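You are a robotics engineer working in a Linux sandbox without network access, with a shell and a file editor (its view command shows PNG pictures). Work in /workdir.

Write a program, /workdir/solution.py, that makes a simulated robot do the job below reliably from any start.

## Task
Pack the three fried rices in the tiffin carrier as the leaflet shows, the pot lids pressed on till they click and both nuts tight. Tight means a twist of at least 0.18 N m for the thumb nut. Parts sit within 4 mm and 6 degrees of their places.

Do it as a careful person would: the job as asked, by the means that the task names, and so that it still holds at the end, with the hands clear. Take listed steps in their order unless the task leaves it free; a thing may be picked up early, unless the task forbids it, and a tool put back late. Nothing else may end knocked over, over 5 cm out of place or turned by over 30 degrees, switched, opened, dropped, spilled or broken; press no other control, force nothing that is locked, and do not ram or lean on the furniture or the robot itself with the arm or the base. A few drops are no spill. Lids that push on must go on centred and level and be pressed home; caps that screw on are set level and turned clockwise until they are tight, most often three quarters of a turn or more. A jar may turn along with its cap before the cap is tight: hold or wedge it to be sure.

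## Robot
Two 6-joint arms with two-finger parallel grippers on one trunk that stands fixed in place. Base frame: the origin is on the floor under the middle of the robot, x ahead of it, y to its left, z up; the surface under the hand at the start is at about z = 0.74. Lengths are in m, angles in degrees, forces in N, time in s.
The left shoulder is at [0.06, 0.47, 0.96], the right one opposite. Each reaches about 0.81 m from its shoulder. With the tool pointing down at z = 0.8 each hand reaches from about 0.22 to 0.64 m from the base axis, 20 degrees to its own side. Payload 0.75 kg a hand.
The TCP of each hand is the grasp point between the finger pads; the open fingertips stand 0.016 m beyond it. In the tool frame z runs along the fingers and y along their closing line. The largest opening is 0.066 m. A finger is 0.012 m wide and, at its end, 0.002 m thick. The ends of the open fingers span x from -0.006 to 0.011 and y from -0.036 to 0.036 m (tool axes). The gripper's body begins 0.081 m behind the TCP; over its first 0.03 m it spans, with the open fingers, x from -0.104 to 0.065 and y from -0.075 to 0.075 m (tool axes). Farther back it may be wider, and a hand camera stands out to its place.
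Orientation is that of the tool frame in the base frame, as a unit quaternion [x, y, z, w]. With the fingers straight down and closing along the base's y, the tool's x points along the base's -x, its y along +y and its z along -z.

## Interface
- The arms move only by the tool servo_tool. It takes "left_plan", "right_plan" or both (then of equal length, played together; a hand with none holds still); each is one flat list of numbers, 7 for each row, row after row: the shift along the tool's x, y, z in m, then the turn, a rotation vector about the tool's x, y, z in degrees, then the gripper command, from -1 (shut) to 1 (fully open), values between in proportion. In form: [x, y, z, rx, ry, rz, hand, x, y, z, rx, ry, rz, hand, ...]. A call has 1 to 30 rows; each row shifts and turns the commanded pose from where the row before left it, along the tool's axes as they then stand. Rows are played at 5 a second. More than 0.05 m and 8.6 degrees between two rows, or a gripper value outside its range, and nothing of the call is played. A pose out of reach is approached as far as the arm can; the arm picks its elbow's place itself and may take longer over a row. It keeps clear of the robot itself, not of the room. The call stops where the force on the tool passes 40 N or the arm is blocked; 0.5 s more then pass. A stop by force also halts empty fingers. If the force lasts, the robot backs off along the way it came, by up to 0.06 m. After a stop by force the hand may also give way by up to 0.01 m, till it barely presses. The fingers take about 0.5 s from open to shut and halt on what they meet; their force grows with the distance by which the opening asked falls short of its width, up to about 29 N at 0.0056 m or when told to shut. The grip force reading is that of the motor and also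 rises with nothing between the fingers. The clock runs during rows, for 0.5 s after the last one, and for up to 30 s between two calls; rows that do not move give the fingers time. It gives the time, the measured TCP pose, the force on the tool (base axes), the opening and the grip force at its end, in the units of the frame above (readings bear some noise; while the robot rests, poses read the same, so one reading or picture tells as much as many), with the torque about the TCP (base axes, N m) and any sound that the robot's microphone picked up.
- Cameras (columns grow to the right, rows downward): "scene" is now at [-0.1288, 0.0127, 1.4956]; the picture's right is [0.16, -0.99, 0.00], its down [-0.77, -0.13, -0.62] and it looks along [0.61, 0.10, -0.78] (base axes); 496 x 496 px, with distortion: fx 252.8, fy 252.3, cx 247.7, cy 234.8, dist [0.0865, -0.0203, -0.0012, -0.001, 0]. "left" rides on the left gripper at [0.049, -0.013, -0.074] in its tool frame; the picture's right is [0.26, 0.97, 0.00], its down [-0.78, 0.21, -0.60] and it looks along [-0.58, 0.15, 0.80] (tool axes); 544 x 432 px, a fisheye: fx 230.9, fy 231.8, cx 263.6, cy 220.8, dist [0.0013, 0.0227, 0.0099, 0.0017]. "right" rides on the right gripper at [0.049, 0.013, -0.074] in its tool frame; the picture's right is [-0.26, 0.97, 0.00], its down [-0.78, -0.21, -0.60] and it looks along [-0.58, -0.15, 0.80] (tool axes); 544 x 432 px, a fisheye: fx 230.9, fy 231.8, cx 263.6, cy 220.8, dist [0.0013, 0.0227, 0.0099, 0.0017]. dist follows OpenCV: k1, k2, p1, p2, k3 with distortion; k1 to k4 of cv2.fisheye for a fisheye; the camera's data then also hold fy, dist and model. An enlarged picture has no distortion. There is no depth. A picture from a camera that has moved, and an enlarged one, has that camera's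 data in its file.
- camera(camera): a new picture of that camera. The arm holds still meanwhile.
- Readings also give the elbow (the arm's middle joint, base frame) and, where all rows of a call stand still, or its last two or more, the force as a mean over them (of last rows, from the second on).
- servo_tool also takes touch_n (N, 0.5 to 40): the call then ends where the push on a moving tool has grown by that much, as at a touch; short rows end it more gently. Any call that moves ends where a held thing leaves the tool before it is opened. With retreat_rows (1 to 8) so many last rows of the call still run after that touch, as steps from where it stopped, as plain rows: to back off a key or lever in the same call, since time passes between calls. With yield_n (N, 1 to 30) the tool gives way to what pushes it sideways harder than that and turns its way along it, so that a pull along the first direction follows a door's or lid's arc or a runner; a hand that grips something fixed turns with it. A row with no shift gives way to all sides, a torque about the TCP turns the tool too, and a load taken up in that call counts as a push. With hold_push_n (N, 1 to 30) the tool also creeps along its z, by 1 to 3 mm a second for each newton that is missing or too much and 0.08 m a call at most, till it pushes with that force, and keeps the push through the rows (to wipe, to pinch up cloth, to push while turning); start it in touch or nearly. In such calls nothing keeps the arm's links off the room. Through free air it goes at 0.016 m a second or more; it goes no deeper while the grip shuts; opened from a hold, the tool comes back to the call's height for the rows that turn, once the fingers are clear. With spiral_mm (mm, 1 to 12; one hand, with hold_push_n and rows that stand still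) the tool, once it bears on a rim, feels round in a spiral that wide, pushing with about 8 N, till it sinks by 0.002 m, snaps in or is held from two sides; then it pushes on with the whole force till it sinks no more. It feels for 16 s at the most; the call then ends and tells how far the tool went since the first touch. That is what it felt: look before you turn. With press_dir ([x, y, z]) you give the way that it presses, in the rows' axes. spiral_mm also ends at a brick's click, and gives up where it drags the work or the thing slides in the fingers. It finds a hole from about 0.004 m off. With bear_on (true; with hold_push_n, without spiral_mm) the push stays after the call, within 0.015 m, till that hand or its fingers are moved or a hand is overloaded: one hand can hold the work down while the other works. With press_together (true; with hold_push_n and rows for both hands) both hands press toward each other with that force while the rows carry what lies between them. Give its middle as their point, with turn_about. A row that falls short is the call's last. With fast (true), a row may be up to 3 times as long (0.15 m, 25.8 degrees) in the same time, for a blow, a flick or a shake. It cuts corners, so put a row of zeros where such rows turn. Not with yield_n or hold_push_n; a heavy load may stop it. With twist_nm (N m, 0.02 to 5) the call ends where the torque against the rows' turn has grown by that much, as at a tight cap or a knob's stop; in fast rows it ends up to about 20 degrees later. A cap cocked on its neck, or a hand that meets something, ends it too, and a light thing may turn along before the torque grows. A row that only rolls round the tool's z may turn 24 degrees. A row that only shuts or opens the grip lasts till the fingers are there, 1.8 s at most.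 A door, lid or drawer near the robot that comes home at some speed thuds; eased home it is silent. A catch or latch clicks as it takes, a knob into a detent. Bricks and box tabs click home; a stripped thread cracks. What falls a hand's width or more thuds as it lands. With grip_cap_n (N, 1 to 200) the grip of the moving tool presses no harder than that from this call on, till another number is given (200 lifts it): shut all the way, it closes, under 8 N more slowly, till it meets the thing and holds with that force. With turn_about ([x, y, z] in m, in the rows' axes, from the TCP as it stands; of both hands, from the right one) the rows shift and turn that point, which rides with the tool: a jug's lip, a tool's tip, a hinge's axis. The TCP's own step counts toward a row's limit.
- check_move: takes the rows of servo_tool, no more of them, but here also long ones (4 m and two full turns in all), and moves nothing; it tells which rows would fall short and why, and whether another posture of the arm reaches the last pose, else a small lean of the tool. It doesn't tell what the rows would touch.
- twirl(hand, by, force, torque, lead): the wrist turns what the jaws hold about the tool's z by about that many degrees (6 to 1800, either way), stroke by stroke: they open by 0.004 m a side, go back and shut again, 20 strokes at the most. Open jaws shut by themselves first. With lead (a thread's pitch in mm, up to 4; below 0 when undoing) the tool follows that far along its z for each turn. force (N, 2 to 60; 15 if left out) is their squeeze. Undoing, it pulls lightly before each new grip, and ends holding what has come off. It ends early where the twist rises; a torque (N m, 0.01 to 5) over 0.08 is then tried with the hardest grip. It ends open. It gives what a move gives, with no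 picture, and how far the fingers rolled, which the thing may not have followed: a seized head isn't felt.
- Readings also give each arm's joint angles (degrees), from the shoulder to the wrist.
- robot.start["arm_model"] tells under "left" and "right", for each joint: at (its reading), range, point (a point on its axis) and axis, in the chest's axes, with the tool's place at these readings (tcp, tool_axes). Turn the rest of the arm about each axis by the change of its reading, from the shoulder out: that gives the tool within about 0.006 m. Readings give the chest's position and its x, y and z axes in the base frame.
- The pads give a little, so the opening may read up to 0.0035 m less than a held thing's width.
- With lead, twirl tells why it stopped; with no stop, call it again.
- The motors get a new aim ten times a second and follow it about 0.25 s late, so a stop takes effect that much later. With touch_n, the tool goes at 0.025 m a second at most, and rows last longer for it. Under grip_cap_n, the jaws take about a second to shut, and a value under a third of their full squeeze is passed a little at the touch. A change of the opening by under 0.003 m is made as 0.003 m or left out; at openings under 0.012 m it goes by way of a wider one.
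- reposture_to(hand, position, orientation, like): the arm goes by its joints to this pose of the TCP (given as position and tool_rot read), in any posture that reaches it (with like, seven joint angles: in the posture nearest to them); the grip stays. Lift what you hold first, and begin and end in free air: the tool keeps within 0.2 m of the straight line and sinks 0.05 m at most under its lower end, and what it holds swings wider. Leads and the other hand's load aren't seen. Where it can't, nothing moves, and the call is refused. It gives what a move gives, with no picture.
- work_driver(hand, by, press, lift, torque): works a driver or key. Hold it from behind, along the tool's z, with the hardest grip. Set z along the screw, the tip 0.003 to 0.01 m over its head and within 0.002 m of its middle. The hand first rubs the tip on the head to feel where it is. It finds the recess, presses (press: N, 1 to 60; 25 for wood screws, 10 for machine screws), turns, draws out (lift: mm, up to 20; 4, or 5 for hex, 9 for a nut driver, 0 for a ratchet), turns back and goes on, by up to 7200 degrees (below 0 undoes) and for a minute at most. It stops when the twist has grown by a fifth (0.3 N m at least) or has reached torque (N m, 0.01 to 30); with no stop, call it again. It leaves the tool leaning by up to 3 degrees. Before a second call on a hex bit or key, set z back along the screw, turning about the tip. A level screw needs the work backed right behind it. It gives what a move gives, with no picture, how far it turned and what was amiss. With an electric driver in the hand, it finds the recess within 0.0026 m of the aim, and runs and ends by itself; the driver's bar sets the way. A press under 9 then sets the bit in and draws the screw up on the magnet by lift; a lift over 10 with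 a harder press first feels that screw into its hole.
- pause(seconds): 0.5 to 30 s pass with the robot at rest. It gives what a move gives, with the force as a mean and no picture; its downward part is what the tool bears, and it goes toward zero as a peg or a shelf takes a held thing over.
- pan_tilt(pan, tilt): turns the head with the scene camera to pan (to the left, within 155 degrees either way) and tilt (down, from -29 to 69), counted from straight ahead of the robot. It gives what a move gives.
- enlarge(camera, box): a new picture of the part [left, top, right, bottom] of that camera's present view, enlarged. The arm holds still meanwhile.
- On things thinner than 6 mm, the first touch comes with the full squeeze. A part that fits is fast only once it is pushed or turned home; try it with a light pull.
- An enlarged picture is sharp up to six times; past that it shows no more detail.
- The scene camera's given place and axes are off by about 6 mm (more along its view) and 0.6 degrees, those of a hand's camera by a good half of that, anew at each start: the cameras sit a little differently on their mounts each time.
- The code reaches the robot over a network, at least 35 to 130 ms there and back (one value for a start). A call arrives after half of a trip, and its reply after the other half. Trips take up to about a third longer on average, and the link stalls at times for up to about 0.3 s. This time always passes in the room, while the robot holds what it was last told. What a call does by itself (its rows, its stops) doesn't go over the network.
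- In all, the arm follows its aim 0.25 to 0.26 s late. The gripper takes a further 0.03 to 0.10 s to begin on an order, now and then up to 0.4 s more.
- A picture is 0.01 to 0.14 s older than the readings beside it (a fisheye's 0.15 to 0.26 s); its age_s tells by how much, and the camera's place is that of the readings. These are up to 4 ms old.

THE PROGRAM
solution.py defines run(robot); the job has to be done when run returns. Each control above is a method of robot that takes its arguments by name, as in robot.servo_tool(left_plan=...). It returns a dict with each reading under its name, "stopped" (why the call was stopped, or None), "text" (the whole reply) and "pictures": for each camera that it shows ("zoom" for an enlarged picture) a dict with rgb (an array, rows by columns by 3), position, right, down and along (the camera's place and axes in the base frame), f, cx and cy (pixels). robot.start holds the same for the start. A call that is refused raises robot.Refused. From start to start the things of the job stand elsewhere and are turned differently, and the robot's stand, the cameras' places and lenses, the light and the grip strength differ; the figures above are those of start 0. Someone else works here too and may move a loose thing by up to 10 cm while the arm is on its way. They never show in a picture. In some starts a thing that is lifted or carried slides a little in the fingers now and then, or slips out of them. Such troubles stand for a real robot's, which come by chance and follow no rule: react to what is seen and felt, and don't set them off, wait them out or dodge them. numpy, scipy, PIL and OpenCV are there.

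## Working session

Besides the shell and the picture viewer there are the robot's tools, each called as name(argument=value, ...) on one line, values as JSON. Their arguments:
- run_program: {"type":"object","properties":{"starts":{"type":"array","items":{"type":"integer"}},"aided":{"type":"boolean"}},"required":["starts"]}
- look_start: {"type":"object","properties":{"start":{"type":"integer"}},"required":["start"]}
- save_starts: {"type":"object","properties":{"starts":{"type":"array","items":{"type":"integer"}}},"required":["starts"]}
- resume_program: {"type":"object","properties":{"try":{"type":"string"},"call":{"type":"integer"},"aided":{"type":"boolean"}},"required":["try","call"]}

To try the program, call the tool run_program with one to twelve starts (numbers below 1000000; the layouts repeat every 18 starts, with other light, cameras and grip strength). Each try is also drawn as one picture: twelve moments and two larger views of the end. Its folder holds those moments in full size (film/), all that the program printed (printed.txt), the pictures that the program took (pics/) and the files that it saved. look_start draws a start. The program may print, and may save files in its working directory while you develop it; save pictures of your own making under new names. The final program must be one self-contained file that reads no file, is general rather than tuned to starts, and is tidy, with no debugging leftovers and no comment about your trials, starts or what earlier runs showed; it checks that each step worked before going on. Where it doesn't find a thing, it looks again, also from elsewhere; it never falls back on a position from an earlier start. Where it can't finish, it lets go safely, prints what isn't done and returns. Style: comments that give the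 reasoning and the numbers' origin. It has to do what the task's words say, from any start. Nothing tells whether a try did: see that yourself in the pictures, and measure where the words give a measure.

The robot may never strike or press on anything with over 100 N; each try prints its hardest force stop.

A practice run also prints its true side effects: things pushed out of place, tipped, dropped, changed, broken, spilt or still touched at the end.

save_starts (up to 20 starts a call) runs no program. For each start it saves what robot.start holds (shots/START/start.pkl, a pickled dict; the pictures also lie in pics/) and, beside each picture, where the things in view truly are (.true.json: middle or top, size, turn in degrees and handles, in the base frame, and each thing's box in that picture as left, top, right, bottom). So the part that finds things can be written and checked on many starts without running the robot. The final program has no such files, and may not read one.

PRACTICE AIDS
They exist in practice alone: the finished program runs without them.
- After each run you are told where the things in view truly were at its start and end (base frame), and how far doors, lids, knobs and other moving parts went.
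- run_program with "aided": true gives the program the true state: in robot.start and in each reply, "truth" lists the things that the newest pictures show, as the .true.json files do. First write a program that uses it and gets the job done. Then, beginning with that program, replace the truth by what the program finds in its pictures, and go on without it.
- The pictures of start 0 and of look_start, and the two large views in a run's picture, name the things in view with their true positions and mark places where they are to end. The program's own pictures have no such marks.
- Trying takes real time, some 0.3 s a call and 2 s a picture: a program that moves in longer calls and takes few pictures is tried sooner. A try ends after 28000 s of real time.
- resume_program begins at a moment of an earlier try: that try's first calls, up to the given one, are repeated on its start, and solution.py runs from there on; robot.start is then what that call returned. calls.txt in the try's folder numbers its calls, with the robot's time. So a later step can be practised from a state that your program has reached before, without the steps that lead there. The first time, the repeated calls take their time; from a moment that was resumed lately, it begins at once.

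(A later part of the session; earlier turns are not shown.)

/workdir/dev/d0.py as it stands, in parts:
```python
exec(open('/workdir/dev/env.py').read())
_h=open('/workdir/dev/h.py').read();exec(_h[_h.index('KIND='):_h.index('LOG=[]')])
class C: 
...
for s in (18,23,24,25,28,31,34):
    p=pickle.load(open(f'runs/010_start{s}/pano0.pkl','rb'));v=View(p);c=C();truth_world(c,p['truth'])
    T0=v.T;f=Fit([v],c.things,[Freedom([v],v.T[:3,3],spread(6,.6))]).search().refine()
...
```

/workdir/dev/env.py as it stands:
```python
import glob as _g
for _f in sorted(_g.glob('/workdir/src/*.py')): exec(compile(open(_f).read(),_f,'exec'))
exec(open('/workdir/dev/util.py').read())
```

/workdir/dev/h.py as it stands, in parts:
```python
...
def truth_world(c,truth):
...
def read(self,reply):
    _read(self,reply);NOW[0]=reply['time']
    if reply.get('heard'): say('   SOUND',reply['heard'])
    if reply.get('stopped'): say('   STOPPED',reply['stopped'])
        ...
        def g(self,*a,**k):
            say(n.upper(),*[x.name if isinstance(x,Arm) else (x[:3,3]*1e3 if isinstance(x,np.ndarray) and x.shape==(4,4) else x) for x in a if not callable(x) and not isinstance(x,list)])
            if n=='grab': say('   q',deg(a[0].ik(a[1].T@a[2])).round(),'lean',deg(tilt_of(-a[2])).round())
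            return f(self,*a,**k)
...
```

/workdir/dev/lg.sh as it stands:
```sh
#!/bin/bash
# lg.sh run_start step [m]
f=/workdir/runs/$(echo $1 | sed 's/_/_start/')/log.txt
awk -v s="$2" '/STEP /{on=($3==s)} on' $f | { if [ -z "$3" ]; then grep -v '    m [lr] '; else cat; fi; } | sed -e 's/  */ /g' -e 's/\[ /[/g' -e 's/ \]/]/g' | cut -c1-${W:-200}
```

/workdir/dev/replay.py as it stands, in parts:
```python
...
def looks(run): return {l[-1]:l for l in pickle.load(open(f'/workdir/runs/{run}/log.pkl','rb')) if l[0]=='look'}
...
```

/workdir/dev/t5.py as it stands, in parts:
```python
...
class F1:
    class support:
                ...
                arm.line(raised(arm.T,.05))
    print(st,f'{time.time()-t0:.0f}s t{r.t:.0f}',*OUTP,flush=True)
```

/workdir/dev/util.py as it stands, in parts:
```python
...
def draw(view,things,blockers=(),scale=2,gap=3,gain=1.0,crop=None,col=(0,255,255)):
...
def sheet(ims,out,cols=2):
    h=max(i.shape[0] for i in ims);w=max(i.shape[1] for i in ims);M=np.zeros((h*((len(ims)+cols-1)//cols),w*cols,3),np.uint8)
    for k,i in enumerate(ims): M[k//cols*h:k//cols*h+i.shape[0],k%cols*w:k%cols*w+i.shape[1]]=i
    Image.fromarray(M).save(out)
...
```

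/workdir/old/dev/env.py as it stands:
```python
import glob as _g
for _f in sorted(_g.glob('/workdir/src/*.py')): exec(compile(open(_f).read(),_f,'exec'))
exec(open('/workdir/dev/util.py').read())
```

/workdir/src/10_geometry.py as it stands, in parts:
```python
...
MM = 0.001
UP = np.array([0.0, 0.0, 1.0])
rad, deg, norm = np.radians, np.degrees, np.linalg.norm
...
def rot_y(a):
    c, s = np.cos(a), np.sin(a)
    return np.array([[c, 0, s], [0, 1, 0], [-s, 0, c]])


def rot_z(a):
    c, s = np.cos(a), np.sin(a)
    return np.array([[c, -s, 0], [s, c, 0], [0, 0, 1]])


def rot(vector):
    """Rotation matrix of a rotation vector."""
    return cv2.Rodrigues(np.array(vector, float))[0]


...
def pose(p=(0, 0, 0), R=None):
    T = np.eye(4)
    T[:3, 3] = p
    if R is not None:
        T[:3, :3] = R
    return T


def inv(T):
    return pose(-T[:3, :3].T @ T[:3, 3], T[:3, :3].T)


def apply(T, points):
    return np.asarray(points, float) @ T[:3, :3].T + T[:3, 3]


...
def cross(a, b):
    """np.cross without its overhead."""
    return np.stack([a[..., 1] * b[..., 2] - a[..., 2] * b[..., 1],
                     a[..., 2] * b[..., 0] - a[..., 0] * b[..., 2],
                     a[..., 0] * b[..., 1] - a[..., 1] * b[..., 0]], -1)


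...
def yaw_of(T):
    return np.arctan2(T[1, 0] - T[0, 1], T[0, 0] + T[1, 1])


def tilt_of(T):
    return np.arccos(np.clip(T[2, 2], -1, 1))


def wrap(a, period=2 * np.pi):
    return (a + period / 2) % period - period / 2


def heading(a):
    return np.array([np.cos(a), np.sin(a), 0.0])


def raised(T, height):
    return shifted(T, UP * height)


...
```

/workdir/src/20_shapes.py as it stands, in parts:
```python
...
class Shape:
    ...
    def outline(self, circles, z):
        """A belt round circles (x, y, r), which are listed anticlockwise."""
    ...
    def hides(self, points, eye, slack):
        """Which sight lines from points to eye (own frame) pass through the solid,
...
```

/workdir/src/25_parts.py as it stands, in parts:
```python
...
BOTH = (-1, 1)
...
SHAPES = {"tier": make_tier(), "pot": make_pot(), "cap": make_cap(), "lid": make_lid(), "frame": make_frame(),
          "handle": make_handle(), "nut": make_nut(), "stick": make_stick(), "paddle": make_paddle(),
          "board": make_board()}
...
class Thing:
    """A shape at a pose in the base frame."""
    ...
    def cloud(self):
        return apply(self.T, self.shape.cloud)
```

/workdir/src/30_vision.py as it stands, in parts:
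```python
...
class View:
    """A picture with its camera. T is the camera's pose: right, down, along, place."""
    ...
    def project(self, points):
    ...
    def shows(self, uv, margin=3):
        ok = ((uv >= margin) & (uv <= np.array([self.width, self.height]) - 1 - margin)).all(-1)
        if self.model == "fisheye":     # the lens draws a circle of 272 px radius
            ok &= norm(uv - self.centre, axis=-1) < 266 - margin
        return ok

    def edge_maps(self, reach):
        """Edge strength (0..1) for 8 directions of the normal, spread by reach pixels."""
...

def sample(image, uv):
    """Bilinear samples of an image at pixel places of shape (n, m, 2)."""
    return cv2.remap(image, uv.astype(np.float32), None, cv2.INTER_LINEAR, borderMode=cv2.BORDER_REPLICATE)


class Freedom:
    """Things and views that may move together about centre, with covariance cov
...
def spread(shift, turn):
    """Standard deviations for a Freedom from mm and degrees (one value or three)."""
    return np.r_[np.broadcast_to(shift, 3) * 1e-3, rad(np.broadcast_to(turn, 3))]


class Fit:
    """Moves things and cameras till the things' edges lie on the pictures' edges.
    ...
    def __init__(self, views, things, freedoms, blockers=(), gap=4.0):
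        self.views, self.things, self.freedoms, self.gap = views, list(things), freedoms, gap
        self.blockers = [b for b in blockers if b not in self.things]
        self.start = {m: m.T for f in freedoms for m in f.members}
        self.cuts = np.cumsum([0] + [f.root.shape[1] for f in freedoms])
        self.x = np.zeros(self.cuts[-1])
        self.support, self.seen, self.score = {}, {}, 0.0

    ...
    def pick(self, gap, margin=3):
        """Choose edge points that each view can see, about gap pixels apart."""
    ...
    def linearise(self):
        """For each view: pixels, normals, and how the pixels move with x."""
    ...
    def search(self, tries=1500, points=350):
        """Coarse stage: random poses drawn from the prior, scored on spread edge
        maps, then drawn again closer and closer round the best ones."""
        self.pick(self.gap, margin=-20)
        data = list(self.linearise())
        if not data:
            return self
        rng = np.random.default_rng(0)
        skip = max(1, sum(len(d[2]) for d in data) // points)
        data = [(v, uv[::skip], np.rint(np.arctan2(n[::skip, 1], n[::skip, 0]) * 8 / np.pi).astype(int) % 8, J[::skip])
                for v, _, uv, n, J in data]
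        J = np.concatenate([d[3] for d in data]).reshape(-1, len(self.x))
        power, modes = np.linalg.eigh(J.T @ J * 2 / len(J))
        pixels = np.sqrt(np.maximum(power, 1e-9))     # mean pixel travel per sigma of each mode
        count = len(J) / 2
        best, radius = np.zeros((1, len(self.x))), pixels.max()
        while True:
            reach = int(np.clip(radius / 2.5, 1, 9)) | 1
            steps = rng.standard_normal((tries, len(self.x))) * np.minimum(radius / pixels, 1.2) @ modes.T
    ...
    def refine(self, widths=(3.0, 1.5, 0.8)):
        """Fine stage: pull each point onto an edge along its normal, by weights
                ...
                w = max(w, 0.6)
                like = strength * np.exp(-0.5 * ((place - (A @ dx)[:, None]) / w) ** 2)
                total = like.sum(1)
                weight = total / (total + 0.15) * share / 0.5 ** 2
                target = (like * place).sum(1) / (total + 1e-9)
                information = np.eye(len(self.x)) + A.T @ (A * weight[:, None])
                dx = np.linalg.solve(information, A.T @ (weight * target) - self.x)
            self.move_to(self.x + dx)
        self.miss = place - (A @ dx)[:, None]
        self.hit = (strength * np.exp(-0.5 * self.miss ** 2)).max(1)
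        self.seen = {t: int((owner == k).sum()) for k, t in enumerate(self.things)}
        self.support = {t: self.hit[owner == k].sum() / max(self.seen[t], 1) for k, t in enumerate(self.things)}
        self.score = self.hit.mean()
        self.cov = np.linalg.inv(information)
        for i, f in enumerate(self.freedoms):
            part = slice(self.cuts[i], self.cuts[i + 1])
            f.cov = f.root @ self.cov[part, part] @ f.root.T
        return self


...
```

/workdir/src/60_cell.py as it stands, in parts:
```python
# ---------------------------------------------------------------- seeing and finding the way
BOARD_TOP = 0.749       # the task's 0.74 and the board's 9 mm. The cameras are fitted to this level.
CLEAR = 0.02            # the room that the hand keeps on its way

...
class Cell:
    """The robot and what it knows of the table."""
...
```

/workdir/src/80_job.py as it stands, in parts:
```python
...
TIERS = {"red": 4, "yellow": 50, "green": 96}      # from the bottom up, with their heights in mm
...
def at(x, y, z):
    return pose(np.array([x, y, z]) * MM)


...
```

```bash
cd /workdir; cat > src/40_finding.py <<'E'
# ---------------------------------------------------------------- finding things in a picture
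BOARD_TOP = 0.749                   # the task's 0.74 and the board's 9 mm. The cameras are fitted to this level.
BOARD_HALF = np.array([170, 410]) * MM
SURE = 0.42                         # share of its edges that a thing must show. A wrong guess gets up to 0.35.
# Colours as log(red / green) and log(green / blue), less those of the board: their mean and spread.
TINTS = {"red": ((0.43, -0.03), 0.22), "yellow": ((0.04, 0.74), 0.22), "green": ((-0.39, 0.25), 0.2),
         "cap": ((-0.2, -0.25), 0.18), "lid": ((-0.18, -0.19), 0.2), "nut": ((-0.13, 0.42), (0.25, 0.5))}
PAINT = {"tier": (60, 25), "pot": (18, 17), "cap": (12, 9.6), "lid": (40, 9), "nut": (9, 14)}   # a ring on which they show


def tint(view, points):
    logs = np.log(sample(view.smooth, view.project(points)[None])[0])
    return np.median(logs[:, :2] - logs[:, 1:], 0)


class Finder:
    """Looks for things all over the board and the table round it, in one view."""

    def __init__(self, view, board_pose):
        self.view, self.board_pose = view, board_pose
        wood = apply(board_pose, [[x, y, 0] for x, y in product(*np.linspace(-0.9, 0.9, 25) * BOARD_HALF[:, None])])
        wood = wood[view.shows(view.project(wood))]
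        self.wood = tint(view, wood) if len(wood) else np.zeros(2)

    def likeness(self, thing):
        """How well the thing's colour fits, from 0 to 1."""
        if thing.kind not in PAINT:
            return 1.0
        r, z = PAINT[thing.kind]
        ring = np.array([r * heading(a) + z * UP for a in np.linspace(0, 2 * np.pi, 40)]) * MM
        shown = ~thing.shape.hides(ring, apply(inv(thing.T), self.view.T[:3, 3]), 0.3 * MM)
        if not shown.any():
            return 0.7
        mean, width = TINTS[thing.colour or thing.kind]
        return np.exp(-0.5 * (((tint(self.view, apply(thing.T, ring[shown])) - self.wood - mean) / width) ** 2).sum())

    def sweep(self, thing, R, z, places, reach):
        """Edge scores of a thing turned by R, with its origin at level z and its middle over each
        of places (board axes). Its outline is worked out once for each patch of 0.12 m."""
        view, scores = self.view, np.zeros(len(places))
        origins = apply(self.board_pose, np.c_[places - (R @ thing.shape.middle)[:2], np.full(len(places), z)])
        patches = np.floor(places / 0.12) @ [1, 100] + np.where(view.shows(view.project(origins)), 0, np.nan)
        for patch in np.unique(patches[np.isfinite(patches)]):
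            here = origins[patches == patch]
            thing.T = pose(here.mean(0), self.board_pose[:3, :3] @ R)
            fit, pixel = Fit([view], [thing], []), norm(thing.p - view.T[:3, 3]) / view.f[0]
            fit.pick(max(3, thing.shape.radius / pixel / 5), margin=-200)
            for (_, _, P, _), (_, _, _, normals, _) in zip(fit.picked, fit.linearise()):
                uv = view.project(apply(thing.T, P) + (here - thing.p)[:, None]).round().astype(int)
                maps = view.edge_maps(int(np.clip(reach / pixel, 3, 9)) | 1)
                found = maps[edge_way(normals), uv[..., 1].clip(0, view.height - 1), uv[..., 0].clip(0, view.width - 1)]
                scores[patches == patch] = (found * view.shows(uv)).mean(1)
        return scores, origins

    @staticmethod
    def attitudes(kind, places):
        """The ways in which a thing can rest: its turn, the level under it, and at which places."""
        beyond, size = (np.abs(places) - BOARD_HALF).max(1), SHAPES[kind].high[0]
        upright = [rot_z(a) for a in rad(np.arange(0, {"frame": 360, "handle": 180}.get(kind, 1), 12))]
        lying = [rot_z(a) @ rot_y(np.pi / 2) for a in rad(np.arange(0, 360, {"nut": 30, "stick": 6}.get(kind, 360)))]
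        for R in upright * (kind != "stick") + lying * (kind in ("nut", "stick")):
            yield R, 0, beyond < 5 * MM
            yield R, -9 * MM, beyond > 0.5 * size
        for axis, sign, tilt in product((0, 1), BOTH, {"nut": (16, 50), "cap": (23,), "pot": (20,), "tier": (9,)}.get(kind, ())):
            over = sign * places[:, axis] - BOARD_HALF[axis]      # it hangs over this edge and bears on the table
            yield rot(cross(UP, sign * np.eye(3)[axis]) * rad(tilt)), -9 * MM, (over > -6 * MM) & (over < size) & (beyond < size)

    def settle(self, thing, others, shift, turn):
        """Fit a thing from where it is thought to be. Returns how sure that is, from 0 to 1."""
        for share in (1, 0.3):
            floor, tilt = thing.cloud[:, 2].min(), 0 if thing.level else 0.4 * max(4, min(deg(tilt_of(thing.T)), 25))
            freedom = Freedom([thing], thing.middle, share * spread((shift, shift, 0), (tilt, tilt, turn)))
            fit = Fit([self.view], [thing], [freedom], others, gap=3).search(600).refine()
            thing.T = raised(thing.T, floor - thing.cloud[:, 2].min())
        return fit.support[thing] * min(1, fit.seen[thing] / 16) * min(1, 0.3 + 1.5 * self.likeness(thing))

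    def find(self, thing, others):
        """Put the thing where it fits best among the others. Returns how sure that is."""
        step = np.clip(thing.shape.radius / 5, 3 * MM, 5 * MM)
        places = np.array(list(product(*(np.arange(-h, h, step) for h in BOARD_HALF + 0.11))))
        points = apply(self.board_pose, np.c_[places, np.full(len(places), 8 * MM)])
        for other in others:
            back = inv(other.T)
            free = ~other.shape.hides(apply(back, points), apply(back, self.view.T[:3, 3]), -2 * MM)
            places, points = places[free], points[free]
        guesses = []
        for R, floor, allowed in self.attitudes(thing.kind, places):
            scores, origins = self.sweep(thing, R, floor - (thing.shape.cloud @ R[2]).min(), places[allowed], 1.1 * step)
            for _ in range(6 if len(scores) else 0):
                k = scores.argmax()
                thing.T = pose(origins[k], self.board_pose[:3, :3] @ R)
                guesses.append((scores[k] * min(1, 0.3 + 1.5 * self.likeness(thing)), thing.T))
                scores = np.where(norm(origins - origins[k], axis=1) < 0.015, -1, scores)
        results = [(0, thing.T)]
        for _, T in sorted(guesses, key=lambda g: -g[0])[:6]:
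            for yaw in rad([0, 45, 90, 135]) if thing.kind == "tier" else [0]:      # its lugs were not swept for
                thing.T, thing.level = T @ pose(R=rot_z(yaw)), tilt_of(T) < rad(3)
                results.append((self.settle(thing, others, 3, 15) - 0.03 * (not thing.level), thing.T))
        sure, thing.T = max(results, key=lambda r: r[0])
        thing.level = tilt_of(thing.T) < rad(3)
        return sure


def find_board(view):
    """The board's pose. The camera's height and tilt are corrected on its outline."""
    board, finder = Thing("board", pose()), Finder(view, pose([0.45, 0.05, BOARD_TOP]))
    places, guesses = np.array(list(product(np.arange(-0.15, 0.15, 0.005), repeat=2))), []
    for R in [rot_z(a) for a in rad(np.arange(-12, 12.1, 1))]:
        scores, origins = finder.sweep(board, R, 0, places, 8 * MM)
        guesses.append((scores.max(), pose(origins[scores.argmax()], R)))
    board.T = max(guesses, key=lambda g: g[0])[1]
    freedoms = [Freedom([board], board.p, spread((8, 8, 0), (0, 0, 1))), Freedom([view], view.T[:3, 3], spread(5, 0.4))]
    return board if Fit([view], [board], freedoms).search().refine().score > SURE else None
E
python3 - <<'E'
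import re
p='/workdir/src/30_vision.py';s=open(p).read()
s=s.replace("np.rint(np.arctan2(n[::skip, 1], n[::skip, 0]) * 8 / np.pi).astype(int) % 8, J[::skip])\n                for v, _, uv, n, J in data]","edge_way(n[::skip]), J[::skip]) for v, _, uv, n, J in data]")
s=s.replace('''def sample(image, uv):''','''def edge_way(normals):
    """Which of the edge maps belongs to each normal."""
    return np.rint(np.arctan2(normals[:, 1], normals[:, 0]) * 8 / np.pi).astype(int) % 8


def sample(image, uv):''')
open(p,'w').write(s)
p='/workdir/src/60_cell.py';s=open(p).read()
s=s.replace("BOARD_TOP = 0.749       # the task's 0.74 and the board's 9 mm. The cameras are fitted to this level.\n","")
open(p,'w').write(s)
E
cat > dev/d1.py <<'E'
exec(open('/workdir/dev/env.py').read())
_h=open('/workdir/dev/h.py').read();exec(_h[_h.index('KIND='):_h.index('LOG=[]')])
np.set_printoptions(precision=0,suppress=True)
class C: 
    def set_walls(s,b): s.board=b
ims=[]
for s in sys.argv[1:]:
    p=pickle.load(open(f'runs/010_start{s}/pano0.pkl','rb'));v=View(p);c=C();truth_world(c,p['truth']);t0=time.time()
    b=find_board(v);M=c.board.T@inv(b.T);print(s,'board',(b.p-c.board.p)*1e3,round(deg(yaw_of(b.T)),2),f'{time.time()-t0:.1f}s',end=' ')
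    F=Finder(v,b.T);found=[b]
    for k,col in [('frame',None)]+[('tier',x) for x in TIERS]+[('lid',None),('handle',None)]+[('pot',x) for x in TIERS]+[('cap',None)]*4+[('nut',None)]*3:
        t=Thing(k,pose(),colour=col);t0=time.time();q=F.find(t,found)
        u=min([x for x in c.things if x.kind==k and x.colour==col],key=lambda x:norm(x.middle-apply(M,t.middle)))
        print(f"| {k[:3]} {q:.2f} e{norm(u.middle-apply(M,t.middle))*1e3:.0f}"+(f" y{deg(wrap(yaw_of(t.T)-yaw_of(u.T),np.pi)):.0f}" if k in('tier','handle','frame') else '')+(f" t{deg(tilt_of(t.T)):.0f}/{getattr(u,'tilt',0)}" if not t.level or getattr(u,'tilt',0) else '')+f" {time.time()-t0:.0f}s",end=' ')
        if q>SURE: found.append(t)
    print();ims.append(draw(v,found,scale=1))
sheet(ims,'tmp/p.png',1)
E
python3 dev/d1.py 18 23 34
```

```text
18 board [ 6. -2.  0.] -0.28 1.7s | fra 0.73 e1 y-0 11s | tie 0.61 e1 y-29 2s | tie 0.84 e1 y-0 2s | tie 0.58 e1 y13 2s | lid 0.79 e1 1s | han 0.80 e0 y-0 2s | pot 0.64 e1 0s | pot 0.68 e0 0s | pot 0.63 e1 0s | cap 0.91 e0 0s | cap 0.88 e0 0s | cap 0.86 e0 0s | cap 0.50 e442 t23/0 0s | nut 0.84 e1 4s | nut 0.83 e278 t95/0 4s | nut 0.56 e142 t91/15 4s 
23 board [2. 2. 0.] 0.0 1.5s | fra 0.73 e1 y0 10s | tie 0.63 e6 y0 t8/8 2s | tie 0.84 e1 y-0 2s | tie 0.62 e1 y-58 2s | lid 0.79 e0 0s | han 0.80 e0 y0 2s | pot 0.70 e1 0s | pot 0.76 e0 0s | pot 0.64 e0 0s | cap 0.91 e0 0s | cap 0.90 e0 0s | cap 0.88 e0 0s | cap 0.36 e417 0s | nut 0.81 e0 3s | nut 0.48 e372 t90/0 3s | nut 0.72 e315 t99/0 3s 
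34 board [-2.  5.  0.] 0.35 1.3s | fra 0.73 e0 y0 9s | tie 0.60 e6 y78 t9/9 2s | tie 0.85 e1 y0 2s | tie 0.70 e1 y0 2s | lid 0.80 e0 1s | han 0.78 e0 y0 2s | pot 0.68 e1 0s | pot 0.62 e0 0s | pot 0.59 e1 0s | cap 0.94 e0 0s | cap 0.94 e0 0s | cap 0.81 e5 t30/22 0s | cap 0.45 e264 t35/0 0s | nut 0.78 e1 3s | nut 0.46 e380 t89/51 3s | nut 0.58 e357 t98/51 3s 
```

View /workdir/tmp/p.png

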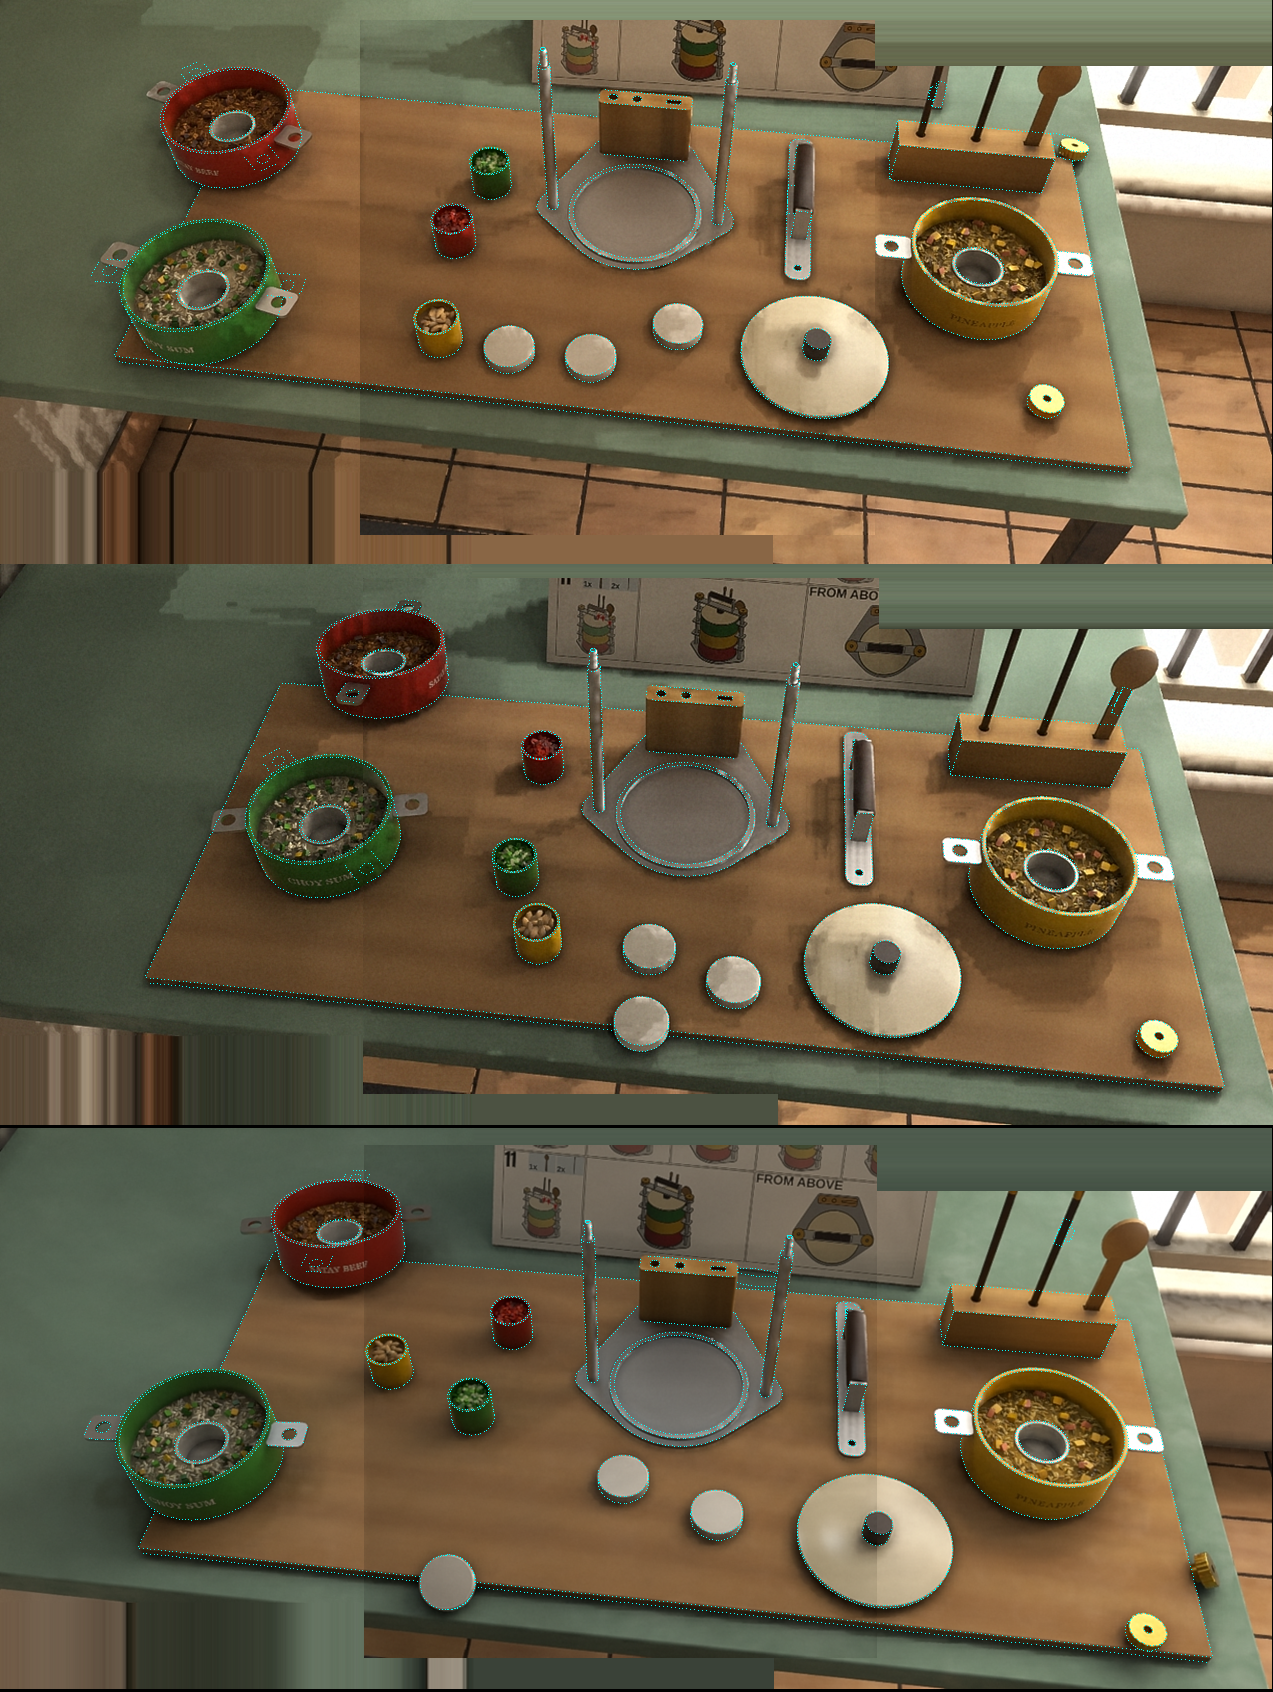

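```bash
cd /workdir; python3 - <<'E'
p='/workdir/src/40_finding.py';s=open(p).read()
a=s.index('# Colours as log');b=s.index('def tint(')
s=s[:a]+'''# Colours as log(red / green) and log(green / blue), less those of the board. Each runs between
# two ends, as the light changes; brass goes pale where it shines.
TINTS = {"red": [(0.27, -0.1), (0.6, 0.03)], "yellow": [(0.02, 0.5), (0.06, 0.95)], "green": [(-0.48, 0.08), (-0.3, 0.35)],
         "cap": [(-0.25, -0.32), (-0.17, -0.2)], "lid": [(-0.23, -0.25), (-0.15, -0.12)], "nut": [(-0.3, 0.02), (0.03, 0.75)]}
PAINT = {"tier": (60, 25), "pot": (18, 17), "cap": (12, 5), "lid": (40, 7), "nut": (8, 10)}   # a ring (r, z) that shows it


def all_round(values, normals):
    """The mean of values over an outline's points, but poorer where one direction has no
    share in it. A straight edge thus does not pass for a small round thing seen edge-on."""
    weights = (normals @ [heading(a)[:2] for a in rad([0, 45, 90, 135])] @ np.eye(4)) ** 4 + 0.02
    return (values.mean(-1) + (values @ weights / weights.sum(0)).min(-1)) / 2


'''.replace("(normals @ [heading(a)[:2] for a in rad([0, 45, 90, 135])] @ np.eye(4))","(normals @ np.transpose([heading(a)[:2] for a in rad([0, 45, 90, 135])]))")+s[b:]
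a=s.index('        shown = ~thing.shape.hides(ring');b=s.index('    def sweep')
s=s[:a]+'''        shown = ~thing.shape.hides(ring, apply(inv(thing.T), self.view.T[:3, 3]), 0.3 * MM)
        seen = tint(self.view, apply(thing.T, ring[shown] if shown.any() else ring)) - self.wood
        off = norm(np.linspace(*TINTS[thing.colour or thing.kind], 9) - seen, axis=1).min()
        return np.clip(1.3 - 3 * off, 0.4, 1)

'''+s[b:]
s=s.replace('"""How well the thing\'s colour fits, from 0 to 1."""','"""How well the thing\'s colour fits, from 0.4 to 1."""')
s=s.replace("(found * view.shows(uv)).mean(1)","all_round(found * view.shows(uv), normals)")
s=s.replace("return fit.support[thing] * min(1, fit.seen[thing] / 16) * min(1, 0.3 + 1.5 * self.likeness(thing))","return all_round(fit.hit, fit.normals) * self.likeness(thing) if fit.seen[thing] >= 12 else 0")
s=s.replace("scores[k] * min(1, 0.3 + 1.5 * self.likeness(thing))","scores[k] * self.likeness(thing)")
a=s.index('            for yaw in rad([0, 45, 90, 135]) if thing.kind');b=s.index('        sure, thing.T = max(results')
s=s[:a]+'''            thing.T, thing.level = T, tilt_of(T) < rad(3)
            results.append((self.settle(thing, others, 3, 10) - 0.03 * (not thing.level), thing.T))
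'''+s[b:]
s=s.replace('''        thing.level = tilt_of(thing.T) < rad(3)
        return sure
''','''        thing.level = tilt_of(thing.T) < rad(3)
        if thing.kind == "tier" and sure:       # so far only its round body has counted
            body, turns = thing.T, []
            for yaw in rad(np.arange(0, 180, 5)):
                thing.T = body @ pose(R=rot_z(yaw))
                turns.append((Fit([self.view], [thing], [], others, gap=2).refine((1.5,)).near, thing.T))
            thing.T = max(turns, key=lambda t: t[0])[1]
            sure = self.settle(thing, others, 1.5, 3)
        return sure
''')
open(p,'w').write(s)
p='/workdir/src/30_vision.py';s=open(p).read()
s=s.replace('''        self.miss = place - (A @ dx)[:, None]
        self.hit = (strength * np.exp(-0.5 * self.miss ** 2)).max(1)
''','''        miss = place - (A @ dx)[:, None]
        self.hit = (strength * np.exp(-0.5 * miss ** 2)).max(1)
        self.near = (strength * np.exp(-0.5 * (miss / 2.5) ** 2)).max(1).mean()
        self.normals = np.concatenate([d[3] for d in data])
''')
s=s.replace("self.support, self.seen, self.score = {}, {}, 0.0","self.support, self.seen, self.score, self.near = {}, {}, 0.0, 0.0")
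open(p,'w').write(s)
p='/workdir/dev/d1.py';s=open(p).read()
s=s.replace("found=[b]","c2=Cell.__new__(Cell);c2.set_walls(b);found=[b,c2.walls[0]]+[Thing(k,b.T@at(x,y,0)) for k,x,y in(('stick',135,-255),('stick',135,-305),('paddle',133,-355))]")
open(p,'w').write(s)
E
python3 dev/d1.py 18 23 34 & python3 dev/d1.py 24 25 28 31; wait
```

```text
18 board [ 6. -1.  0.] -0.33 1.9s | fra 0.70 e1 y-0 11s | tie 0.68 e1 y-1 2s | tie 0.82 e1 y-0 2s | tie 0.67 e1 y-0 2s | lid 0.76 e1 1s | han 0.75 e0 y-0 2s | pot 0.59 e1 1s | pot 0.68 e0 0s | pot 0.58 e1 1s | cap 0.88 e1 0s | cap 0.84 e0 0s | cap 0.81 e0 0s | cap 0.29 e442 t23/0 0s | nut 0.81 e1 4s | nut 0.73 e2 t14/15 4s | nut 0.54 e5 t0/15 4s 
23 board [2. 2. 0.] 0.0 1.1s | fra 0.71 e1 y0 10s | tie 0.64 e6 y0 t8/8 2s | tie 0.82 e1 y-0 2s | tie 0.70 e1 y-0 2s | lid 0.77 e0 1s | han 0.78 e0 y0 2s | pot 0.66 e1 1s | pot 0.73 e1 1s | pot 0.61 e0 1s | cap 0.89 e0 0s | cap 0.86 e0 0s | cap 0.85 e0 0s | cap 0.23 e588 0s | nut 0.77 e0 3s | nut 0.24 e471 t84/0 3s | nut 0.24 e471 t84/0 3s 
34 board [-2.  5.  0.] 0.35 1.3s | fra 0.71 e1 y0 10s | tie 0.67 e6 y1 t9/9 2s | tie 0.83 e1 y0 2s | tie 0.69 e1 y0 2s | lid 0.78 e0 1s | han 0.75 e0 y0 2s | pot 0.64 e1 1s | pot 0.57 e0 0s | pot 0.57 e0 1s | cap 0.92 e0 0s | cap 0.92 e0 0s | cap 0.79 e5 t30/22 0s | cap 0.22 e549 0s | nut 0.70 e1 3s | nut 0.55 e6 t51/51 3s | nut 0.27 e19 t86/51 3s 
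24 board [5. 4. 0.] -0.16 1.9s | fra 0.77 e1 y-0 9s | tie 0.71 e1 y0 2s | tie 0.85 e1 y-0 2s | tie 0.78 e0 y-0 2s | lid 0.77 e1 1s | han 0.82 e0 y0 3s | pot 0.60 e0 0s | pot 0.72 e0 0s | pot 0.61 e0 1s | cap 0.96 e0 0s | cap 0.95 e1 0s | cap 0.94 e1 0s | cap 0.72 e214 t46/0 0s | nut 0.83 e12 3s | nut 0.80 e1 3s | nut 0.74 e1 3s 
25 board [ 3. -0.  0.] -0.14 1.6s | fra 0.71 e1 y-0 10s | tie 0.69 e1 y-1 2s | tie 0.84 e1 y-0 2s | tie 0.73 e1 y-0 2s | lid 0.77 e1 1s | han 0.81 e1 y-0 3s | pot 0.60 e1 0s | pot 0.81 e0 1s | pot 0.65 e1 1s | cap 0.88 e3 t31/26 0s | cap 0.88 e0 0s | cap 0.91 e7 t0/26 0s | cap 0.86 e0 0s | nut 0.82 e1 3s | nut 0.76 e3 t15/15 3s | nut 0.61 e4 t38/15 3s 
28 board [ 3. -5.  0.] -0.54 1.5s | fra 0.72 e1 y-0 9s | tie 0.69 e1 y-1 2s | tie 0.81 e1 y-1 2s | tie 0.73 e0 y-1 2s | lid 0.77 e1 1s | han 0.78 e0 y-0 2s | pot 0.60 e0 0s | pot 0.72 e0 0s | pot 0.55 e0 1s | cap 0.95 e1 0s | cap 0.93 e1 0s | cap 0.88 e0 0s | cap 0.27 e256 t34/0 0s | nut 0.79 e1 3s | nut 0.65 e4 t27/15 3s | nut 0.35 e3 t0/15 3s 
31 board [ 1. -1.  0.] -0.0 1.5s | fra 0.67 e1 y0 9s | tie 0.69 e1 y0 1s | tie 0.84 e1 y-0 1s | tie 0.69 e0 y-0 1s | lid 0.78 e1 1s | han 0.76 e0 y0 2s | pot 0.56 e0 0s | pot 0.71 e0 0s | pot 0.56 e1 0s | cap 0.96 e1 0s | cap 0.91 e1 0s | cap 0.86 e1 0s | cap 0.29 e270 t28/0 0s | nut 0.73 e1 4s | nut 0.63 e2 t18/15 3s | nut 0.75 e3 t36/15 3s 
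```

```bash
cd /workdir; grep -H -B3 "TROUBLE" runs/010_*/log.txt | grep -v '    m [lr] ' | grep -B1 "no clear\|no place\|out of reach" | sed -e 's/runs.010_start//' -e 's/  */ /g' | cut -c1-170; python3 - <<'E'
exec(open('/workdir/dev/replay.py').read())
import re
sc=[float(x) for f in glob.glob('/workdir/runs/010_*/log.txt') for x in re.findall(r' sc(0\.\d+)',open(f).read())]
print(len(sc),np.percentile(sc,[0,1,5,25,50,95]))
from collections import defaultdict
S=defaultdict(list)
for s in (18,23,24,28,31,34):
    for n,l in looks(f'010_start{s}').items():
        for k,c,T,h,sup,seen in l[8]:
            if not h and seen and seen>=20 and T[2,3]<.7515: S[k].append((sup,seen))
for k,a in S.items():
    a=np.array(a);print(k,len(a),np.percentile(a[:,0],[0,1,5,50]).round(2),(a[a[:,1]>=50,0].min() if (a[:,1]>=50).any() else None))
E
```

```text
18/log.txt-[742] WATCH right [0.5 0. 0.8]
18/log.txt:[742] TROUBLE Trouble('no place from which to watch the holder') [' File "solution.py", line 1768, in g']
--
23/log.txt-[596] L77 r sc0.70 d[ 0.2 -0.1 0.1][ 0.1 -0. -0. ] | held 0.85/119 [-0.4 -0. 0.6] [ 0.4 0.2 -0.3] @[ 230.9 -326. 71.7] t1.5
23/log.txt:[599] TROUBLE Trouble('no clear way for the right arm') [' self.travel(plan.arm, raised(self.frame.T @ seat, approach) @ inv(plan.arm.grip))']
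--
25/log.txt-[185] PUT_DOWN right [304. 80. 749.]
25/log.txt:[190] TROUBLE Trouble('no clear way for the right arm') [' self.travel(arm, raised(goal, 0.025) @ inv(arm.grip))']
--
25/log.txt-[693] L86 r sc0.52 d[ 3.2 1.6 11.2][ 0.4 -0.5 0.1] | frame 0.40/869 [-0.5 0.9 0.5] y0.7 t1.3 | held 0.70/80 [-6.2 54. 18.4] [28.9 0.3 1.8] SLID @[ 81.4 3.9 102
25/log.txt:[697] TROUBLE Trouble('the right arm: out of reach') [' File "solution.py", line 1752, in follow']
--
31/log.txt-[470] WATCH right [ 0.5 -0. 0.8]
31/log.txt:[470] TROUBLE Trouble('no place from which to watch the holder') [' File "solution.py", line 1768, in g']
--
34/log.txt-[226] L37 l sc0.70 d[-0.6 0.1 -0.2][-0.1 -0. 0. ] | held 0.71/95 [ 0. 0.6 -0.3] [11. 0.9 0. ] @[-17.1 148.8 31.3] t10.7
34/log.txt:[229] TROUBLE Trouble('no clear way for the left arm') [' self.travel(plan.arm, raised(self.frame.T @ seat, approach) @ inv(plan.arm.grip))']
--
34/log.txt-[320] q [-65. 57. 53. 0. 70. 85.] lean 0.0
34/log.txt:[333] TROUBLE Trouble('no clear way for the left arm') [' self.travel(arm, raised(thing.T @ grasp, over), hold.opening)']
719 [0.26 0.33 0.41 0.59 0.68 0.79]
tier 407 [0.06 0.1  0.49 0.66] 0.4582287011490996
pot 355 [0.03 0.04 0.1  0.67] 0.03270804544892445
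lid 260 [0.06 0.09 0.31 0.75] 0.06234268311665413
cap 328 [0.16 0.29 0.44 0.76] 0.3873023940576653
board 552 [0.43 0.53 0.69 0.84] 0.42841914230241485
frame 385 [0.06 0.07 0.15 0.64] 0.06348000319607697
handle 135 [0.21 0.47 0.58 0.73] 0.21046745545282572
stick 270 [0.25 0.32 0.47 0.76] 0.3327745813090102
paddle 177 [0.08 0.17 0.31 0.54] 0.5448166799768376
nut 95 [0.12 0.22 0.43 0.69] 0.4638036467471846
```

```bash
cd /workdir; grep -h "stroke\|tighten\|NUTH" runs/010_start*/log.txt | sed -e 's/  */ /g' | awk '{ if ($2=="stroke") {printf "%s ", ($3=="None"? $4 : "STOP")} else if ($2=="tighten") {printf "t%s/%s ", $4,$6} else {printf "\nH%.1f ", $3} }' | cut -c1-260 | head -60; cat runs/010_start24/*.txt | grep -i "moving\|went\|turned" | head -5; ls runs/010_start24 | grep -v "^L"
```

```text
H8.0 0.03 0.04 -0.02 0.03 0.05 
H8.1 0.03 0.06 0.0 0.07 0.03 
H9.3 0.06 0.03 0.06 0.05 0.02 
H9.2 0.1 0.12 0.1 0.11 0.05 
H8.8 0.04 STOP 
H9.4 t-0.24/2.9 t-0.08/4.8 t0.04/6.5 t0.04/8.3 t0.04/10.1 t0.04/12.3 t0.02/14.5 t0.03/16.6 t0.05/18.4 t0.03/20.1 t0.01/22.2 t0.05/24.3 t0.08/26.5 t0.06/28.2 t0.07/30.4 t0.08/32.6 t0.06/34.4 t0.05/36.2 t0.03/38.1 t0.05/40.3 t0.08/42.4 t0.07/44.4 t0.05/46.4 t0.0
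H10.9 
H7.6 0.07 0.06 0.0 0.05 0.05 
H7.3 0.02 0.06 0.02 0.06 0.01 
H5.8 0.05 0.07 0.03 0.02 -0.01 
H4.6 0.03 0.03 0.05 0.04 0.04 
H3.4 0.04 0.02 0.04 STOP 
H2.0 t0.12/-81.1 t0.22/-79.4 t0.25/-77.6 t0.23/-75.4 t0.24/-73.6 t0.26/-71.7 t0.24/-70.0 t0.26/-68.1 t0.35/-65.9 
H2.1 
H7.8 0.03 0.08 0.02 0.03 STOP 
calls.txt
film
film.png
log.pkl
log.txt
pano0.pkl
pano1.pkl
pics
printed.txt
solution.py
```

```bash
cd /workdir; python3 - <<'E'
exec(open('/workdir/dev/replay.py').read())
for s,c in ((25,'red'),(19,'yellow'),(19,'red')):
    print(s,c,[(n,l[1][0],round(float(sup),2)) for n,l in looks(f'010_start{s}').items() for k,cc,T,h,sup,seen in l[8] if k=='tier' and cc==c and seen and seen>15][:26])
E
grep -h "STEP\|GRAB\|TROUBLE\|STOPPED\|SOUND" runs/010_start19/log.txt | head -20 | cut -c1-130;  grep -h "STEP\|GRAB\|TROUBLE\|STOPPED" runs/010_start25/log.txt | head -12 | cut -c1-130; W=150 dev/lg.sh 010_19 1 m | tail -12
```

```text
25 red [(1, 'l', 0.7), (2, 'l', 0.72), (8, 'l', 0.77), (9, 'l', 0.81), (16, 'l', 0.11), (20, 'r', 0.07), (21, 'r', 0.02), (22, 'r', 0.15), (36, 'r', 0.02), (42, 'r', 0.09), (47, 'r', 0.2), (48, 'r', 0.19), (54, 'r', 0.29), (55, 'r', 0.18), (56, 'r', 0.14), (57, 'r', 0.05), (58, 'r', 0.08), (59, 'r', 0.17), (61, 'r', 0.21), (62, 'r', 0.06), (63, 'r', 0.11), (65, 'r', 0.06), (67, 'r', 0.45), (69, 'r', 0.1), (70, 'r', 0.08), (71, 'r', 0.1)]
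19 yellow [(3, 'r', 0.79), (4, 'r', 0.82), (9, 'r', 0.91), (13, 'r', 0.81), (14, 'r', 0.8), (15, 'r', 0.8), (22, 'r', 0.65), (23, 'r', 0.57), (24, 'r', 0.6), (27, 'l', 0.7), (28, 'l', 0.71), (29, 'l', 0.72), (32, 'l', 0.63), (33, 'l', 0.63), (34, 'l', 0.61), (45, 'l', 0.59), (46, 'l', 0.57), (47, 'r', 0.17), (48, 'r', 0.18), (49, 'r', 0.13), (50, 'r', 0.1), (52, 'r', 0.13), (53, 'r', 0.12), (57, 'r', 0.19), (58, 'r', 0.21), (59, 'r', 0.2)]
19 red [(1, 'l', 0.7), (2, 'l', 0.68), (10, 'l', 0.71), (11, 'l', 0.7), (12, 'l', 0.66), (16, 'r', 0.04), (17, 'r', 0.02), (18, 'r', 0.03), (19, 'r', 0.02), (20, 'r', 0.04), (21, 'r', 0.03), (51, 'r', 0.5), (63, 'r', 0.02)]
[37] STEP 0 bring_frame_near []
[37] GRAB right frame [-38.4 -45.4  19.1]
[69] STEP 1 pack_tier ['red', 4]
[69] GRAB left red tier [58.5  0.7 48.1]
[94]    STOPPED stopped in row 9 (left hand): the held thing left the tool; the commanded pose is now the measured one
[94] TROUBLE Trouble('the left arm: stopped in row 9 (left hand): the held thing left the tool; the commanded pose is now the meas
[100] STEP 11 pack_handle []
[100] GRAB right handle [  0.  -15.8  46.8]
[155] STEP 12 pack_nut [1]
[155] GRAB right nut [ 5.4  3.1 21.9]
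[186] GRAB left nut [-1.  -1.7 22. ]
[354]    STOPPED stopped in row 6 (left hand): the torque grew by the amount asked; the commanded pose is now the measured one
[403] STEP 13 pack_nut [-1]
[403] GRAB right nut [ 1.9  0.5 22. ]
[448]    STOPPED stopped in row 14 (right hand): the held thing left the tool; the commanded pose is now the measured one
[448] TROUBLE Trouble('the right arm: stopped in row 14 (right hand): the held thing left the tool; the commanded pose is now the 
[454] STEP 14 stow ['stick', 30]
[454] GRAB right stick [ -8.5   2.3 179. ]
[509] STEP 15 stow ['stick', 8]
[509] GRAB right stick [ -4.4  -7.7 179. ]
[36] STEP 0 bring_frame_near []
[36] GRAB left cap [ 0.3 -0.6 19.1]
[82] GRAB left frame [-58.5  -0.7  21.6]
[108] STEP 1 pack_tier ['red', 4]
[108] GRAB left red tier [58.5  3.5 47. ]
[116] TROUBLE Trouble('the red tier is not seen where it was') ['    self.confirm(thing, self.look(arm, thing, close=close, loose=
[122] STEP 11 pack_handle []
[122] GRAB right handle [ 0.   2.2 46.8]
[165] STEP 12 pack_nut [1]
[165] GRAB right nut [ 0.   2.2 23.8]
[190] TROUBLE Trouble('no clear way for the right arm') ['    self.travel(arm, raised(goal, 0.025) @ inv(arm.grip))']
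[198] STEP 13 pack_nut [-1]
[78] m r n34 e[-1.8 -2.8 -2.4][2.1 -0. 0.1] F[2.8 -0.7 2.] w16.0 
[84] m l n21 e[-0.8 -0.6 -4.9][0.4 0.7 -0.3] F[-2.6 0.7 0.6] w22.1 
[84] L10 l sc0.73 d[-0.7 1.1 -1.1][-0.4 -0.3 -0.] | red tier 0.71/422 [0.2 1.1 0.3] y0.1 t0.1
[85] m l n1 e[0.3 -0.2 0.2][-0.1 -0.1 0.1] F[1.3 -0.1 0.7] w22.1 
[85] L11 l sc0.73 d[0.1 0.1 0.2][-0.1 -0.1 -0.1] | red tier 0.70/424 [-0.1 0.2 0.] y-0.1 t0.1
[87] m l n3 e[-0.3 0.5 -0.8][0. 0.1 0.2] F[-0.4 -0.1 -0.3] w22.1 
[90] m l n4 e[-5.8 1.7 -13.7][0.4 1.7 0.2] F[-1.6 1.3 -4.7] w3.4 
[90] L12 l sc0.68 d[0.1 -0.1 0.1][0.1 -0. -0.] | held 0.66/398 [0.6 -2.6 -0.9] [0.3 -0.8 3.] @[96. 407.1 14.2] t1.4
[94] STOPPED stopped in row 9 (left hand): the held thing left the tool; the commanded pose is now the measured one
[94] TROUBLE Trouble('the left arm: stopped in row 9 (left hand): the held thing left the tool; the commanded pose is now the measured one') [' File "
[97] m l n4 e[-0.3 -1. -1.2][-0.1 0.2 -0.2] F[0.7 0.4 0.6] w12.0 touch 
[100] m r n4 e[-0.2 0.6 -2.2][0.2 0.4 -0.1] F[0.8 1.1 -1.5] w28.0 touch 
```

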